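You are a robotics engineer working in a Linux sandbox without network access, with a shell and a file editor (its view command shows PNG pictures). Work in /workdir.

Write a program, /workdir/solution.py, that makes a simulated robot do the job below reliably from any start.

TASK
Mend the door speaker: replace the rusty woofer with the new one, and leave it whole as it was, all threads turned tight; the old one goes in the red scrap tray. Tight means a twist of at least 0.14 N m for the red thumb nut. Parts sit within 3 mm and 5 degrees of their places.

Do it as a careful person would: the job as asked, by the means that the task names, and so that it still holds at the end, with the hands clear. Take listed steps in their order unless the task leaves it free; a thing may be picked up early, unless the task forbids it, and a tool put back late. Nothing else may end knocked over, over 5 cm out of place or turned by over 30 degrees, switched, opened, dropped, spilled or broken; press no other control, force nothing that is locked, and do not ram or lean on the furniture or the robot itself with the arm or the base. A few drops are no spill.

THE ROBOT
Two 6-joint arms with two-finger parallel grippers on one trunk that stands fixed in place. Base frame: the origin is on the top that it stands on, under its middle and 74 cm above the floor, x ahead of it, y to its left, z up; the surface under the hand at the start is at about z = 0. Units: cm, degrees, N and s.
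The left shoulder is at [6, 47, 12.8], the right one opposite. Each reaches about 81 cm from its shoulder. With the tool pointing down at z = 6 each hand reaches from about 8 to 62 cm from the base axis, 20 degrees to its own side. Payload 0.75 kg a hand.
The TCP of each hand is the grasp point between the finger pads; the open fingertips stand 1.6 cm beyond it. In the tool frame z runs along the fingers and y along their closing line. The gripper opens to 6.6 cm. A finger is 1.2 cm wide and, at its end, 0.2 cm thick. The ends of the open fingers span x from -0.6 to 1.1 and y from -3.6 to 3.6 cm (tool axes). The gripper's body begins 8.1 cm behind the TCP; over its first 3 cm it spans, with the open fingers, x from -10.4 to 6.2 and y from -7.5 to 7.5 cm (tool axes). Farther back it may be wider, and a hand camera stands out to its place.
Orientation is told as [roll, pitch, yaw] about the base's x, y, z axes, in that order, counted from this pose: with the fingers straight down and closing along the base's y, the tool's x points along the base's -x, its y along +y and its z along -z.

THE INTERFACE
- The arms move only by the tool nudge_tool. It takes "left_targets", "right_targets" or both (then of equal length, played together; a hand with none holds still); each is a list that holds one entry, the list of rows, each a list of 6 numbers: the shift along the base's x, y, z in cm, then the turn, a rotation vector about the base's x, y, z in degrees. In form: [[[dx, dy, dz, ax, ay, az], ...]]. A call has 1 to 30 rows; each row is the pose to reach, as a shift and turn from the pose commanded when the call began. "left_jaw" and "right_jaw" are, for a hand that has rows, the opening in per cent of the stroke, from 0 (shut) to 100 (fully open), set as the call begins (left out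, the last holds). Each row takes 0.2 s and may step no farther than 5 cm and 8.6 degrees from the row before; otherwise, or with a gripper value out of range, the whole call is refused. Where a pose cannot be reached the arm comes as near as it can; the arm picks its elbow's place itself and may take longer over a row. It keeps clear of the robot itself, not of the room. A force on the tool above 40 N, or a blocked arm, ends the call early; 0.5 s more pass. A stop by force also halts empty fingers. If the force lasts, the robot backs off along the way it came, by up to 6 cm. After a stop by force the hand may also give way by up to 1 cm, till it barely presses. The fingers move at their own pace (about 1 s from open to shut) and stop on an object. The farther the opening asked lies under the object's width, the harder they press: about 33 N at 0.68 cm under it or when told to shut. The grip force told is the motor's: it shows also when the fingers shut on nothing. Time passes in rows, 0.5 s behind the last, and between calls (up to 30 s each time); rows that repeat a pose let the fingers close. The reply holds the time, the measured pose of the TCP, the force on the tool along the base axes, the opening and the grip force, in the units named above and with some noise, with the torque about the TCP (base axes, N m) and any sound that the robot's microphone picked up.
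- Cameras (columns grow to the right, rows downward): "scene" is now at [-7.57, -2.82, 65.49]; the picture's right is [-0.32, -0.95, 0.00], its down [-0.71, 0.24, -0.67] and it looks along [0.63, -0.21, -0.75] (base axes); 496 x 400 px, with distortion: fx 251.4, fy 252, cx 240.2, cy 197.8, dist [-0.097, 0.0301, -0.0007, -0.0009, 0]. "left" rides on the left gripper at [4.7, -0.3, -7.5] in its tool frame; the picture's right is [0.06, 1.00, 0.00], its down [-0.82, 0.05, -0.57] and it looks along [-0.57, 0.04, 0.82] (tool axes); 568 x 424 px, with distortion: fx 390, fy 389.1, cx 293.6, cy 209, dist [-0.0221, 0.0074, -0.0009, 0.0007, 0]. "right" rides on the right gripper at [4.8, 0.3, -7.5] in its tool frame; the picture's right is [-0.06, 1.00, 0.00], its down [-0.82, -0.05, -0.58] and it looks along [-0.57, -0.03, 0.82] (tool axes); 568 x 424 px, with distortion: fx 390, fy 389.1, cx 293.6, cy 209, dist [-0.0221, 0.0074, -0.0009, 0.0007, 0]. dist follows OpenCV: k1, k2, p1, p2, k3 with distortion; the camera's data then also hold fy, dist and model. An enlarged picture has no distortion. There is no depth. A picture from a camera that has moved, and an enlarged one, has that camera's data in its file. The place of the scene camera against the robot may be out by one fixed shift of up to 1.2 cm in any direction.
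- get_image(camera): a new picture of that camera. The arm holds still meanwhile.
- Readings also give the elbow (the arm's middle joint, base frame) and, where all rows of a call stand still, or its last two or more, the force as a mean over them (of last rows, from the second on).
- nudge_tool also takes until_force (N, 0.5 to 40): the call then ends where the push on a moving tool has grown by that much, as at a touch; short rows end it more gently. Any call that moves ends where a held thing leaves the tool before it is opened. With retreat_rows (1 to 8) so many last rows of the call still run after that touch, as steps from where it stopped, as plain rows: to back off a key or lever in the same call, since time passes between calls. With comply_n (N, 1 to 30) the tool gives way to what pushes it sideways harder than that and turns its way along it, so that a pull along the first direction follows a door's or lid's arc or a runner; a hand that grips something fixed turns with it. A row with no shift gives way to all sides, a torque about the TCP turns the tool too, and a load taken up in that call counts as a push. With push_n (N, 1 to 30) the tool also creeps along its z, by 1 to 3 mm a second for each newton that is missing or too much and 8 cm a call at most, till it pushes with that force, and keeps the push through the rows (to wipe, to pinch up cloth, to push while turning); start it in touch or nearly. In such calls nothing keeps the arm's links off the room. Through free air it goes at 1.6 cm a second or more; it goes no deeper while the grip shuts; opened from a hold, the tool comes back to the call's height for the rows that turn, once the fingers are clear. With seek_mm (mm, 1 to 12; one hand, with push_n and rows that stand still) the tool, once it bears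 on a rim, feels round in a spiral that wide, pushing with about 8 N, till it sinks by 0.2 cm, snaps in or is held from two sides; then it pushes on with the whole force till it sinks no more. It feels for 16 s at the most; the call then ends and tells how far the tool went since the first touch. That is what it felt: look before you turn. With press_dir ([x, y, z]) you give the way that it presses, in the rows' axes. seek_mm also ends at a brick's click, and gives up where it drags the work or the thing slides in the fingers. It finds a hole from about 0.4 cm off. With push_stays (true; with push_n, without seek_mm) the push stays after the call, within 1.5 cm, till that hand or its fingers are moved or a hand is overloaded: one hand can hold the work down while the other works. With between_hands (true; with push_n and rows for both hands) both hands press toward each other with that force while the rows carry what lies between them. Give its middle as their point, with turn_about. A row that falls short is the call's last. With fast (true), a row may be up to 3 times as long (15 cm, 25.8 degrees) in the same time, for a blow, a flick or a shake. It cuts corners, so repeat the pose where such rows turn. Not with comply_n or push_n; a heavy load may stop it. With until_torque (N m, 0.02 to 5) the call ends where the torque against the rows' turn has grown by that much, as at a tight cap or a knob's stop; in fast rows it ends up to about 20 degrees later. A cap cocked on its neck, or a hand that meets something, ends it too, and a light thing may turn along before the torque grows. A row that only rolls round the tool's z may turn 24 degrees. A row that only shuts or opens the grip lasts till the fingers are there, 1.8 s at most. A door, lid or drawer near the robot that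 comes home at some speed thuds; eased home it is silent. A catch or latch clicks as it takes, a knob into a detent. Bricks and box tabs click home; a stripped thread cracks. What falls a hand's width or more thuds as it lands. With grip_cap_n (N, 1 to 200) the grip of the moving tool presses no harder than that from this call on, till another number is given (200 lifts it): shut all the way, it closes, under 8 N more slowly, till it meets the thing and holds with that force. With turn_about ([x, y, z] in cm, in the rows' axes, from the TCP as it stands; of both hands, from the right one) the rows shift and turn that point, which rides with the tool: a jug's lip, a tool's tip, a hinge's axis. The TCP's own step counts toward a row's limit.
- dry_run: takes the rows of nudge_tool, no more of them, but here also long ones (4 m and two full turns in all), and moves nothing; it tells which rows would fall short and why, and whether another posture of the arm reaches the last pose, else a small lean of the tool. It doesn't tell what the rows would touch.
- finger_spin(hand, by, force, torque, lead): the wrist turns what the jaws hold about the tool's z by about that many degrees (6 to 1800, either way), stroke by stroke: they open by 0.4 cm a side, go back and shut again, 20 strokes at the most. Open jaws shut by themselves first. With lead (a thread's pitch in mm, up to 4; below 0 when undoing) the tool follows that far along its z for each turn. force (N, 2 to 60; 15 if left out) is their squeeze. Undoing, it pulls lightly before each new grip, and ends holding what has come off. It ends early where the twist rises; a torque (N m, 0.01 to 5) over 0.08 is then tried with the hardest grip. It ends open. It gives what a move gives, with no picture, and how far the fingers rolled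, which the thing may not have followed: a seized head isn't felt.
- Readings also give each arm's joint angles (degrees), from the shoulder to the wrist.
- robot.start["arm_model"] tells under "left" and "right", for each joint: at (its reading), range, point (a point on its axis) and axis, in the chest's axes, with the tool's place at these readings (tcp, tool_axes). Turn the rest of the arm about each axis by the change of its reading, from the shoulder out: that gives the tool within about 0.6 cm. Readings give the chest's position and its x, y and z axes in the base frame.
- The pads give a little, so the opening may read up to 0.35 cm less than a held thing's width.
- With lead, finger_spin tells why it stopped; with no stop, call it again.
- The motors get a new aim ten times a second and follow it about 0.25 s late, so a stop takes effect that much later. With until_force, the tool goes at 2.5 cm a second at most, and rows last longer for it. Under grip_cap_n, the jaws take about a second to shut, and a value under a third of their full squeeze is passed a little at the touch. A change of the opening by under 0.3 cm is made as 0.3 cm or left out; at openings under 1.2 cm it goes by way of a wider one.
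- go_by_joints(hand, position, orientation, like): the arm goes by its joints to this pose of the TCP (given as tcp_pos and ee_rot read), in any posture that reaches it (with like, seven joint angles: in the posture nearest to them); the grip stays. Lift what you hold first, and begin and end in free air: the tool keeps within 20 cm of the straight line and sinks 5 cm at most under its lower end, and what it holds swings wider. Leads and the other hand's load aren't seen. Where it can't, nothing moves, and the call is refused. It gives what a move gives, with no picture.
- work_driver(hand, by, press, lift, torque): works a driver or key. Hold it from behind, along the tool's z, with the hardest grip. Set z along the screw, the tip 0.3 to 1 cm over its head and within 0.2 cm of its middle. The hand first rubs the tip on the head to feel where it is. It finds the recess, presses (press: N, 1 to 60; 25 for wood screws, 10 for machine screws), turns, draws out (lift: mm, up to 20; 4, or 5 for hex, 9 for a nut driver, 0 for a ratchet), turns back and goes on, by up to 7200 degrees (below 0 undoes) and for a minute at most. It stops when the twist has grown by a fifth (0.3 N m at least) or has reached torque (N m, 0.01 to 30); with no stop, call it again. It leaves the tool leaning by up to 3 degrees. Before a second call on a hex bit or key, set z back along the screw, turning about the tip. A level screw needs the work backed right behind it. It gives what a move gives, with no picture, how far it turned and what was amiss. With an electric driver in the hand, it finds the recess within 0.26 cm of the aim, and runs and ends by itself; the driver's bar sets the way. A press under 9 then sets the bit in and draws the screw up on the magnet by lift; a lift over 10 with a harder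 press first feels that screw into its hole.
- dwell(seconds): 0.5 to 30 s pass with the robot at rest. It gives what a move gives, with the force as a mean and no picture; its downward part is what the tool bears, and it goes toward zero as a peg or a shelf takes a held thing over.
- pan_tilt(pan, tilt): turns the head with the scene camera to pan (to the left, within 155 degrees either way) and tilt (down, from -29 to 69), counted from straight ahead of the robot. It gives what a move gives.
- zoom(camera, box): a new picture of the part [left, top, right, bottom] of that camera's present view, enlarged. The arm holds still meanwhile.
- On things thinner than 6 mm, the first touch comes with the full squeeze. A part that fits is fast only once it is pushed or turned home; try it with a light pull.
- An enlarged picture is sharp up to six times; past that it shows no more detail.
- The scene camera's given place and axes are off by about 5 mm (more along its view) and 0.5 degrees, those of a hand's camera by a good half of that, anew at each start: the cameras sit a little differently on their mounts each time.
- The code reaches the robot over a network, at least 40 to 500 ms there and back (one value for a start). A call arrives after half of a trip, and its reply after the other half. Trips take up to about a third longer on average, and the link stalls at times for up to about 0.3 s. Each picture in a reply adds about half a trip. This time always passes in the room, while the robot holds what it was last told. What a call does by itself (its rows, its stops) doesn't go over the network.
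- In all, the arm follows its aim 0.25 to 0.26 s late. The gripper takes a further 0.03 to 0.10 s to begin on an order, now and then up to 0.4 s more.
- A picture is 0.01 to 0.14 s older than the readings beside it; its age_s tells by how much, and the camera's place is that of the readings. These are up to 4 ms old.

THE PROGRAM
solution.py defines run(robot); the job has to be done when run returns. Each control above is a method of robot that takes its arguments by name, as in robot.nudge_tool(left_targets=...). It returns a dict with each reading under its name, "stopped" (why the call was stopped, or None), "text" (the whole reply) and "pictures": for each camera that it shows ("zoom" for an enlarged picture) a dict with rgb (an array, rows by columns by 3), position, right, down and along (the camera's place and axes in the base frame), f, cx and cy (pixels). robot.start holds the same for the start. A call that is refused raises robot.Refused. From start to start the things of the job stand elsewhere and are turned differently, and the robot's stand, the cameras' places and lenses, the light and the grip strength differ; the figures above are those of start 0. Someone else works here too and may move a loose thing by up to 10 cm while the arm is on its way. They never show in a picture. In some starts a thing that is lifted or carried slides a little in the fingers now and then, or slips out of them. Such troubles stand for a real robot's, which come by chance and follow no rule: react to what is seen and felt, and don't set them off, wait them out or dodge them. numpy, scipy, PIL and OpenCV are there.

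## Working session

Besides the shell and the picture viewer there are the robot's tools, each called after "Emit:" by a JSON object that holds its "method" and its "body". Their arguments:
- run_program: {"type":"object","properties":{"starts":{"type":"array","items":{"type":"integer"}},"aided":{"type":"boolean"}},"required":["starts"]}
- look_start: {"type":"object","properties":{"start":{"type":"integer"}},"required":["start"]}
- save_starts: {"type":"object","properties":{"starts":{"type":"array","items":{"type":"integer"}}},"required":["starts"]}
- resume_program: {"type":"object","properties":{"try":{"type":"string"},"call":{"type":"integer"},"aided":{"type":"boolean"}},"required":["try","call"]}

Start 0 reads:
time_s: 0.0
left_tcp_pos: [39.55, 47.04, 20.39]
left_ee_rot: [-0.1, 0.6, -0.1]
left_wrist_force: [-0.4, -0.3, 0.7]
left_wrist_torque: [0.0, 0.02, 0.01]
left_grip_width: 6.6
left_finger_force: 0.1
left_joint angles: [-0.1, -3.9, 0.0, 99.1, 0.1, 85.4, -0.2]
left_elbow: [9.89, 47.01, 43.08]
right_tcp_pos: [28.23, -30.92, 35.82]
right_ee_rot: [-0.3, 0.3, 0.1]
right_wrist_force: [1.2, -0.5, 0.0]
right_wrist_torque: [0.04, -0.06, -0.03]
right_grip_width: 6.6
right_finger_force: 0.0
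right_joint angles: [36.0, -10.7, 0.0, 76.3, -0.1, 114.9, 35.8]
right_elbow: [6.2, -46.8, 43.39]
chest position: [0.01, -0.02, 12.8]
chest axes: [[1.0, 0.0, 0.0], [0.0, 1.0, 0.0], [0.0, 0.0, 1.0]]
head pan, tilt: [-18.5, 48.3]
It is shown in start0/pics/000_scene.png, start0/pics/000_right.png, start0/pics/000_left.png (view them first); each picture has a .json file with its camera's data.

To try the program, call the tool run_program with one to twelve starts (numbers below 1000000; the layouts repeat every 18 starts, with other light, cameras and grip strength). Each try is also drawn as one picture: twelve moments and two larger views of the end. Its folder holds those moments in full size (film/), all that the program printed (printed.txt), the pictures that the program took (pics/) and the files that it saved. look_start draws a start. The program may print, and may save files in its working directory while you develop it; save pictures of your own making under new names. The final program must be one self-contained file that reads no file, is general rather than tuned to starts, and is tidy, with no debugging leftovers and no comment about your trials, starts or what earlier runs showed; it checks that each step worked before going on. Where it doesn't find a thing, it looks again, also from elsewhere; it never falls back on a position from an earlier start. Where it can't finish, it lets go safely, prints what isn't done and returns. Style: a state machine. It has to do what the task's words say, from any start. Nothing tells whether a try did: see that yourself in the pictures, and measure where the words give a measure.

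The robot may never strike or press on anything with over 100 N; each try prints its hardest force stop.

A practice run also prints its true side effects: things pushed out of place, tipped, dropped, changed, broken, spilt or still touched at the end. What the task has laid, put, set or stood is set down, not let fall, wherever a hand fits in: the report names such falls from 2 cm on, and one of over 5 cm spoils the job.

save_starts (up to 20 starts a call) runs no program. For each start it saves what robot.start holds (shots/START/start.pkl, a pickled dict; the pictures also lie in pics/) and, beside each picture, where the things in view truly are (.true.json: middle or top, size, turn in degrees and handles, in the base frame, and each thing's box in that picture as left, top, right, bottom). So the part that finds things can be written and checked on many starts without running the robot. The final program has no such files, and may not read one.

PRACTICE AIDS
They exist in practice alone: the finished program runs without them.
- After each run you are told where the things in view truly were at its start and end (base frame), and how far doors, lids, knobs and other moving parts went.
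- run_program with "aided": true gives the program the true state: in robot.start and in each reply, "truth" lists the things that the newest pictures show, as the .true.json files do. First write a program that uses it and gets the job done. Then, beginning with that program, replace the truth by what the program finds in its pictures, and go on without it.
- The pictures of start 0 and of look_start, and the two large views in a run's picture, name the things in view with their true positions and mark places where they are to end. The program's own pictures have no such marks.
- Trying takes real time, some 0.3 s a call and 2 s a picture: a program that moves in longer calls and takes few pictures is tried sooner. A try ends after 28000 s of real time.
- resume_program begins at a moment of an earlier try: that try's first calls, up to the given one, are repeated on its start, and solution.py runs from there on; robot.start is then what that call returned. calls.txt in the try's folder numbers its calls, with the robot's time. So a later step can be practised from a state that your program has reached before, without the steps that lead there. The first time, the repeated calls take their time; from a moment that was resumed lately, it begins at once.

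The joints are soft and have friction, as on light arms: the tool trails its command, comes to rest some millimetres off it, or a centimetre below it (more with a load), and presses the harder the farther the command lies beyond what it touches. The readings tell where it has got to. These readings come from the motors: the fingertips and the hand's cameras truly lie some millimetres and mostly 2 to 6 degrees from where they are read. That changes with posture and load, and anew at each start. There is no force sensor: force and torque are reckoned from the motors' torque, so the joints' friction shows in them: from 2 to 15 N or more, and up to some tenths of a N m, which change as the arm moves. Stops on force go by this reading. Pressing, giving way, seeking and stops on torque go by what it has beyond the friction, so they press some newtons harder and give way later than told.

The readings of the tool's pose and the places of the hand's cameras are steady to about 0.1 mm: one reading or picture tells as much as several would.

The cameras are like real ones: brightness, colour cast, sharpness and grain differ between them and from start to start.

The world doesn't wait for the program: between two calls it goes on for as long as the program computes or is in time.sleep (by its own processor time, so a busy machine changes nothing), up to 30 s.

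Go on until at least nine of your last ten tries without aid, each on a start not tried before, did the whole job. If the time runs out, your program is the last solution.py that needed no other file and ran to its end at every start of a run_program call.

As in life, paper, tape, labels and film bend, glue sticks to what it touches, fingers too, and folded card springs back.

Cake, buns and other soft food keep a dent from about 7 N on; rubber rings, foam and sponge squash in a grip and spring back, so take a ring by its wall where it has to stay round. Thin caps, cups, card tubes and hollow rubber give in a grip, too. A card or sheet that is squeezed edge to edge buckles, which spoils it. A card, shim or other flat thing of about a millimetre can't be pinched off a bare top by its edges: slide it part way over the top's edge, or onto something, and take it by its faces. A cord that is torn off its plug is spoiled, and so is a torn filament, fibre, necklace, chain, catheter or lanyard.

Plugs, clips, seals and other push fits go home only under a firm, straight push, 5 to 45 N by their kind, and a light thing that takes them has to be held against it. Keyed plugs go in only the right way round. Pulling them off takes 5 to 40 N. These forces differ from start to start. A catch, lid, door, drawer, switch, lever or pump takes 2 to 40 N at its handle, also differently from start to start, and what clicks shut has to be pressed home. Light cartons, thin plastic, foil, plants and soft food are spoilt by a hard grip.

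```bash
cd /workdir; ls -laR . | head -50; cat start0/pics/*.json; nproc; free -g; python3 -c "import cv2, numpy, scipy; print(cv2.__version__, numpy.__version__, scipy.__version__)"
```

```text
.:
total 16
drwxr-xr-x  4 agent agent 4096 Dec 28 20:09 .
drwxr-xr-x 22 root  root  4096 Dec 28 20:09 ..
drwxr-xr-x  2 agent agent 4096 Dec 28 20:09 pics
drwxr-xr-x  3 agent agent 4096 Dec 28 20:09 start0

./pics:
total 8
drwxr-xr-x 2 agent agent 4096 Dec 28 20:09 .
drwxr-xr-x 4 agent agent 4096 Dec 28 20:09 ..

./start0:
total 12
drwxr-xr-x 3 agent agent 4096 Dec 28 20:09 .
drwxr-xr-x 4 agent agent 4096 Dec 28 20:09 ..
drwxr-xr-x 2 agent agent 4096 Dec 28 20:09 pics

./start0/pics:
total 888
drwxr-xr-x 2 agent agent   4096 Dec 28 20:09 .
drwxr-xr-x 3 agent agent   4096 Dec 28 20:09 ..
-rw-r--r-- 1 agent agent    271 Jan  1  1970 000_left.json
-rw-r--r-- 1 agent agent 264204 Jan  1  1970 000_left.png
-rw-r--r-- 1 agent agent    275 Jan  1  1970 000_right.json
-rw-r--r-- 1 agent agent 340911 Jan  1  1970 000_right.png
-rw-r--r-- 1 agent agent    275 Jan  1  1970 000_scene.json
-rw-r--r-- 1 agent agent 275210 Jan  1  1970 000_scene.png
{"position": [34.9, 46.75, 27.95], "right": [-0.059, 0.9983, 0.0026], "down": [0.8237, 0.0472, 0.5651], "along": [0.5639, 0.0354, -0.825], "f": 390.0, "cx": 293.6, "cy": 209.0, "fy": 389.1, "dist": [-0.0221, 0.0074, -0.0009, 0.0007, 0], "model": "radial", "age_s": 0.062}{"position": [23.45, -30.6, 43.37], "right": [0.0574, 0.9983, -0.003], "down": [0.8204, -0.0454, 0.5701], "along": [0.5689, -0.0352, -0.8216], "f": 390.0, "cx": 293.6, "cy": 209.0, "fy": 389.1, "dist": [-0.0221, 0.0074, -0.0009, 0.0007, 0], "model": "radial", "age_s": 0.066}{"position": [-7.57, -2.82, 65.49], "right": [-0.3171, -0.9484, 0.0], "down": [-0.7077, 0.2366, -0.6657], "along":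 [0.6314, -0.2111, -0.7462], "f": 251.4, "cx": 240.2, "cy": 197.8, "fy": 252.0, "dist": [-0.097, 0.0301, -0.0007, -0.0009, 0], "model": "radial", "age_s": 0.077}2
               total        used        free      shared  buff/cache   available
Mem:               3           0           3           0           0           3
Swap:              0           0           0
4.12.0 2.3.5 1.16.1
```

View /workdir/start0/pics/000_scene.png

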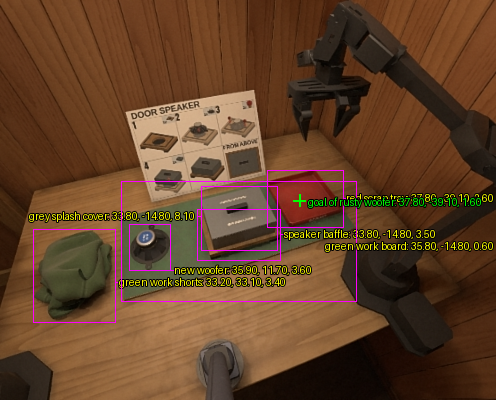

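View /workdir/start0/pics/000_right.png

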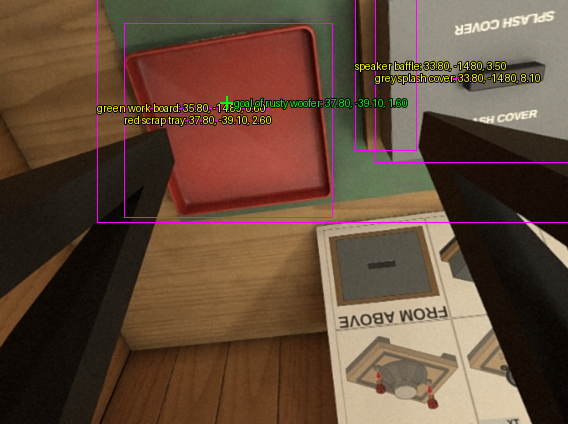

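View /workdir/start0/pics/000_left.png

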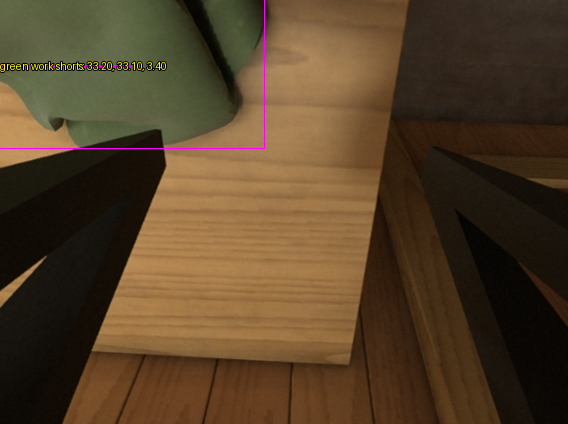

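Emit:
{"method": "save_starts", "body": {"starts": [0,1,2,3,4,5,6,7,8,9,10,11,12,13,14,15,16,17]}}

```text
shots/0: start.pkl, pics/000_scene.true.json, pics/000_right.true.json, pics/000_left.true.json
shots/1: start.pkl, pics/000_scene.true.json, pics/000_right.true.json, pics/000_left.true.json
shots/2: start.pkl, pics/000_scene.true.json, pics/000_right.true.json, pics/000_left.true.json
shots/3: start.pkl, pics/000_scene.true.json, pics/000_right.true.json, pics/000_left.true.json
shots/4: start.pkl, pics/000_scene.true.json, pics/000_right.true.json, pics/000_left.true.json
shots/5: start.pkl, pics/000_scene.true.json, pics/000_right.true.json, pics/000_left.true.json
shots/6: start.pkl, pics/000_scene.true.json, pics/000_right.true.json, pics/000_left.true.json
shots/7: start.pkl, pics/000_scene.true.json, pics/000_right.true.json, pics/000_left.true.json
shots/8: start.pkl, pics/000_scene.true.json, pics/000_right.true.json, pics/000_left.true.json
shots/9: start.pkl, pics/000_scene.true.json, pics/000_right.true.json, pics/000_left.true.json
shots/10: start.pkl, pics/000_scene.true.json, pics/000_right.true.json, pics/000_left.true.json
shots/11: start.pkl, pics/000_scene.true.json, pics/000_right.true.json, pics/000_left.true.json
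shots/12: start.pkl, pics/000_scene.true.json, pics/000_right.true.json, pics/000_left.true.json
shots/13: start.pkl, pics/000_scene.true.json, pics/000_right.true.json, pics/000_left.true.json
shots/14: start.pkl, pics/000_scene.true.json, pics/000_right.true.json, pics/000_left.true.json
shots/15: start.pkl, pics/000_scene.true.json, pics/000_right.true.json, pics/000_left.true.json
shots/16: start.pkl, pics/000_scene.true.json, pics/000_right.true.json, pics/000_left.true.json
shots/17: start.pkl, pics/000_scene.true.json, pics/000_right.true.json, pics/000_left.true.json
```

```bash
cd /workdir; ls -R shots/0; cat shots/0/pics/000_scene.true.json; echo; python3 -c "
import pickle
d=pickle.load(open('shots/0/start.pkl','rb'))
for k,v in d.items():
    if k=='pictures':
        for c,p in v.items(): print(c,{a:(b if a!='rgb' else b.shape) for a,b in p.items()})
    else: print(k,repr(v))
"
```

```text
shots/0:
pics
start.pkl

shots/0/pics:
000_left.json
000_left.png
000_left.true.json
000_right.json
000_right.png
000_right.true.json
000_scene.json
000_scene.png
000_scene.true.json
{"time_s": 0.0, "things": [{"name": "new woofer", "centre": [35.9, 11.7, 3.6], "size": [15.5, 11.8, 4.8], "yaw": -9.0, "tilt": 0, "foot_top_z": [1.2, 6.0], "handles": [[35.9, 11.7, 5.1]], "box": [129, 224, 170, 270]}, {"name": "grey splash cover", "centre": [33.8, -14.8, 8.1], "size": [18.1, 13.9, 7.5], "yaw": -90.0, "tilt": 0, "foot_top_z": [4.3, 11.8], "handles": [[33.8, -14.8, 11.0]], "box": [201, 186, 277, 250]}, {"name": "scrap", "top": [37.8, -39.1, 1.6], "size": [18.4, 18.4], "yaw": -90.0}, {"name": "green work shorts", "centre": [33.2, 33.1, 3.4], "corners": [[22.7, 38.6, 0.1], [25.8, 23.8, 3.4], [48.1, 29.3, 0.2], [45.6, 41.2, 0.3]], "top_z": 11.5, "own_corners": [[32.2, 28.5, 0.1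], [45.1, 29.4, 0.1], [45.0, 39.8, 0.5], [30.2, 42.4, 0.2]], "lies_open": 0.18, "neck": [40.8, 35.1, 0.1], "box": [33, 229, 115, 322]}, {"name": "red scrap tray", "centre": [37.8, -39.1, 2.6], "size": [19.0, 19.0, 2.8], "yaw": -90.0, "tilt": 0, "foot_top_z": [1.2, 4.0], "box": [267, 170, 343, 227]}, {"name": "speaker baffle", "centre": [33.8, -14.8, 3.5], "size": [21.0, 16.0, 4.5], "yaw": -90.0, "tilt": 0, "foot_top_z": [1.2, 5.7], "box": [197, 209, 280, 260]}, {"name": "green work board", "centre": [35.8, -14.8, 0.6], "size": [70.0, 28.0, 1.2], "yaw": -90.0, "tilt": 0, "foot_top_z": [0.0, 1.2], "box": [121, 181, 356, 301]}]}
stopped None
text 'time_s: 0.0\nleft_tcp_pos: [39.55, 47.04, 20.39]\nleft_ee_rot: [-0.1, 0.6, -0.1]\nleft_wrist_force: [-0.4, -0.3, 0.7]\nleft_wrist_torque: [0.0, 0.02, 0.01]\nleft_grip_width: 6.6\nleft_finger_force: 0.1\nleft_joint angles: [-0.1, -3.9, 0.0, 99.1, 0.1, 85.4, -0.2]\nleft_elbow: [9.89, 47.01, 43.08]\nright_tcp_pos: [28.23, -30.92, 35.82]\nright_ee_rot: [-0.3, 0.3, 0.1]\nright_wrist_force: [1.2, -0.5, 0.0]\nright_wrist_torque: [0.04, -0.06, -0.03]\nright_grip_width: 6.6\nright_finger_force: 0.0\nright_joint angles: [36.0, -10.7, 0.0, 76.3, -0.1, 114.9, 35.8]\nright_elbow: [6.2, -46.8, 43.39]\nchest position: [0.01, -0.02, 12.8]\nchest axes: [[1.0, 0.0, 0.0], [0.0, 1.0, 0.0], [0.0, 0.0, 1.0]]\nhead pan, tilt: [-18.5, 48.3]'
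time_s 0.0
left_tcp_pos [39.55, 47.04, 20.39]
left_ee_rot [-0.1, 0.6, -0.1]
left_wrist_force [-0.4, -0.3, 0.7]
left_wrist_torque [0.0, 0.02, 0.01]
left_grip_width 6.6
left_finger_force 0.1
left_joint angles [-0.1, -3.9, 0.0, 99.1, 0.1, 85.4, -0.2]
left_elbow [9.89, 47.01, 43.08]
right_tcp_pos [28.23, -30.92, 35.82]
right_ee_rot [-0.3, 0.3, 0.1]
right_wrist_force [1.2, -0.5, 0.0]
right_wrist_torque [0.04, -0.06, -0.03]
right_grip_width 6.6
right_finger_force 0.0
right_joint angles [36.0, -10.7, 0.0, 76.3, -0.1, 114.9, 35.8]
right_elbow [6.2, -46.8, 43.39]
chest position [0.01, -0.02, 12.8]
chest axes [[1.0, 0.0, 0.0], [0.0, 1.0, 0.0], [0.0, 0.0, 1.0]]
head pan, tilt [-18.5, 48.3]
scene {'position': array([-7.57, -2.82, 65.49]), 'right': array([-0.3171, -0.9484,  0.    ]), 'down': array([-0.7077,  0.2366, -0.6657]), 'along': array([ 0.6314, -0.2111, -0.7462]), 'f': 251.4, 'cx': 240.2, 'cy': 197.8, 'fy': 252.0, 'dist': array([-0.097 ,  0.0301, -0.0007, -0.0009,  0.    ]), 'model': 'radial', 'age_s': 0.077, 'rgb': (400, 496, 3)}
right {'position': array([ 23.45, -30.6 ,  43.37]), 'right': array([ 0.0574,  0.9983, -0.003 ]), 'down': array([ 0.8204, -0.0454,  0.5701]), 'along': array([ 0.5689, -0.0352, -0.8216]), 'f': 390.0, 'cx': 293.6, 'cy': 209.0, 'fy': 389.1, 'dist': array([-0.0221,  0.0074, -0.0009,  0.0007,  0.    ]), 'model': 'radial', 'age_s': 0.066, 'rgb': (424, 568, 3)}
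left {'position': array([34.9 , 46.75, 27.95]), 'right': array([-0.059 ,  0.9983,  0.0026]), 'down': array([0.8237, 0.0472, 0.5651]), 'along': array([ 0.5639,  0.0354, -0.825 ]), 'f': 390.0, 'cx': 293.6, 'cy': 209.0, 'fy': 389.1, 'dist': array([-0.0221,  0.0074, -0.0009,  0.0007,  0.    ]), 'model': 'radial', 'age_s': 0.062, 'rgb': (424, 568, 3)}
arm_model {'left': {'at': [-0.11, -3.87, 0.01, 99.14, 0.07, 85.4, -0.24], 'range': [[-175.0, 175.0], [-104.0, 70.0], [0.0, 0.0], [2.0, 178.0], [-175.0, 175.0], [-105.0, 126.0], [-175.0, 175.0]], 'point': [[6.0, 47.0, -4.8], [6.0, 47.0, 0.0], [6.0, 47.0, 0.0], [9.92, 47.01, 30.34], [29.83, 47.05, 28.5], [39.79, 47.06, 27.58], [39.67, 47.05, 17.11]], 'axis': [[0.0, 0.0, -1.0], [-0.0019, 1.0, 0.0], [0.0, 0.0, 0.0], [-0.0019, 1.0, 0.0], [-0.9958, -0.0019, 0.0919], [-0.002, 1.0, -0.0011], [0.0118, 0.0012, 0.9999]], 'slides': [False, False, False, False, False, False, False], 'tcp': [39.56, 47.04, 7.61], 'tool_axes': [[-0.9999, 0.0014, 0.011], [0.0014, 1.0, -0.0012], [-0.011, -0.0012, -0.9999]]}, 'right': {'at': [35.96, -10.72, 0.0, 76.33, -0.07, 114.85, 35.77], 'range': [[-175.0, 175.0], [-104.0, 70.0], [0.0, 0.0], [2.0, 178.0], [-175.0, 175.0], [-105.0, 126.0], [-175.0, 175.0]], 'point': [[6.0, -47.0, -4.8], [6.0, -47.0, 0.0], [6.0, -47.0, 0.0], [6.22, -46.84, 30.59], [20.96, -36.15, 38.85], [28.33, -30.8, 42.98], [28.27, -30.86, 32.51]], 'axis': [[0.0, 0.0, 1.0], [-0.5872, 0.8095, 0.0], [0.0, 0.0, 0.0], [-0.5872, 0.8095, 0.0], [0.7372, 0.5347, 0.4131], [-0.5868, 0.8098, -0.0011], [-0.0058, -0.0055, -1.0]], 'slides': [False, False, False, False, False, False, False], 'tcp': [28.22, -30.91, 23.01], 'tool_axes': [[-1.0, -0.0019, 0.005], [-0.0019, 1.0, -0.0055], [-0.005, -0.0055, -1.0]]}}
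```

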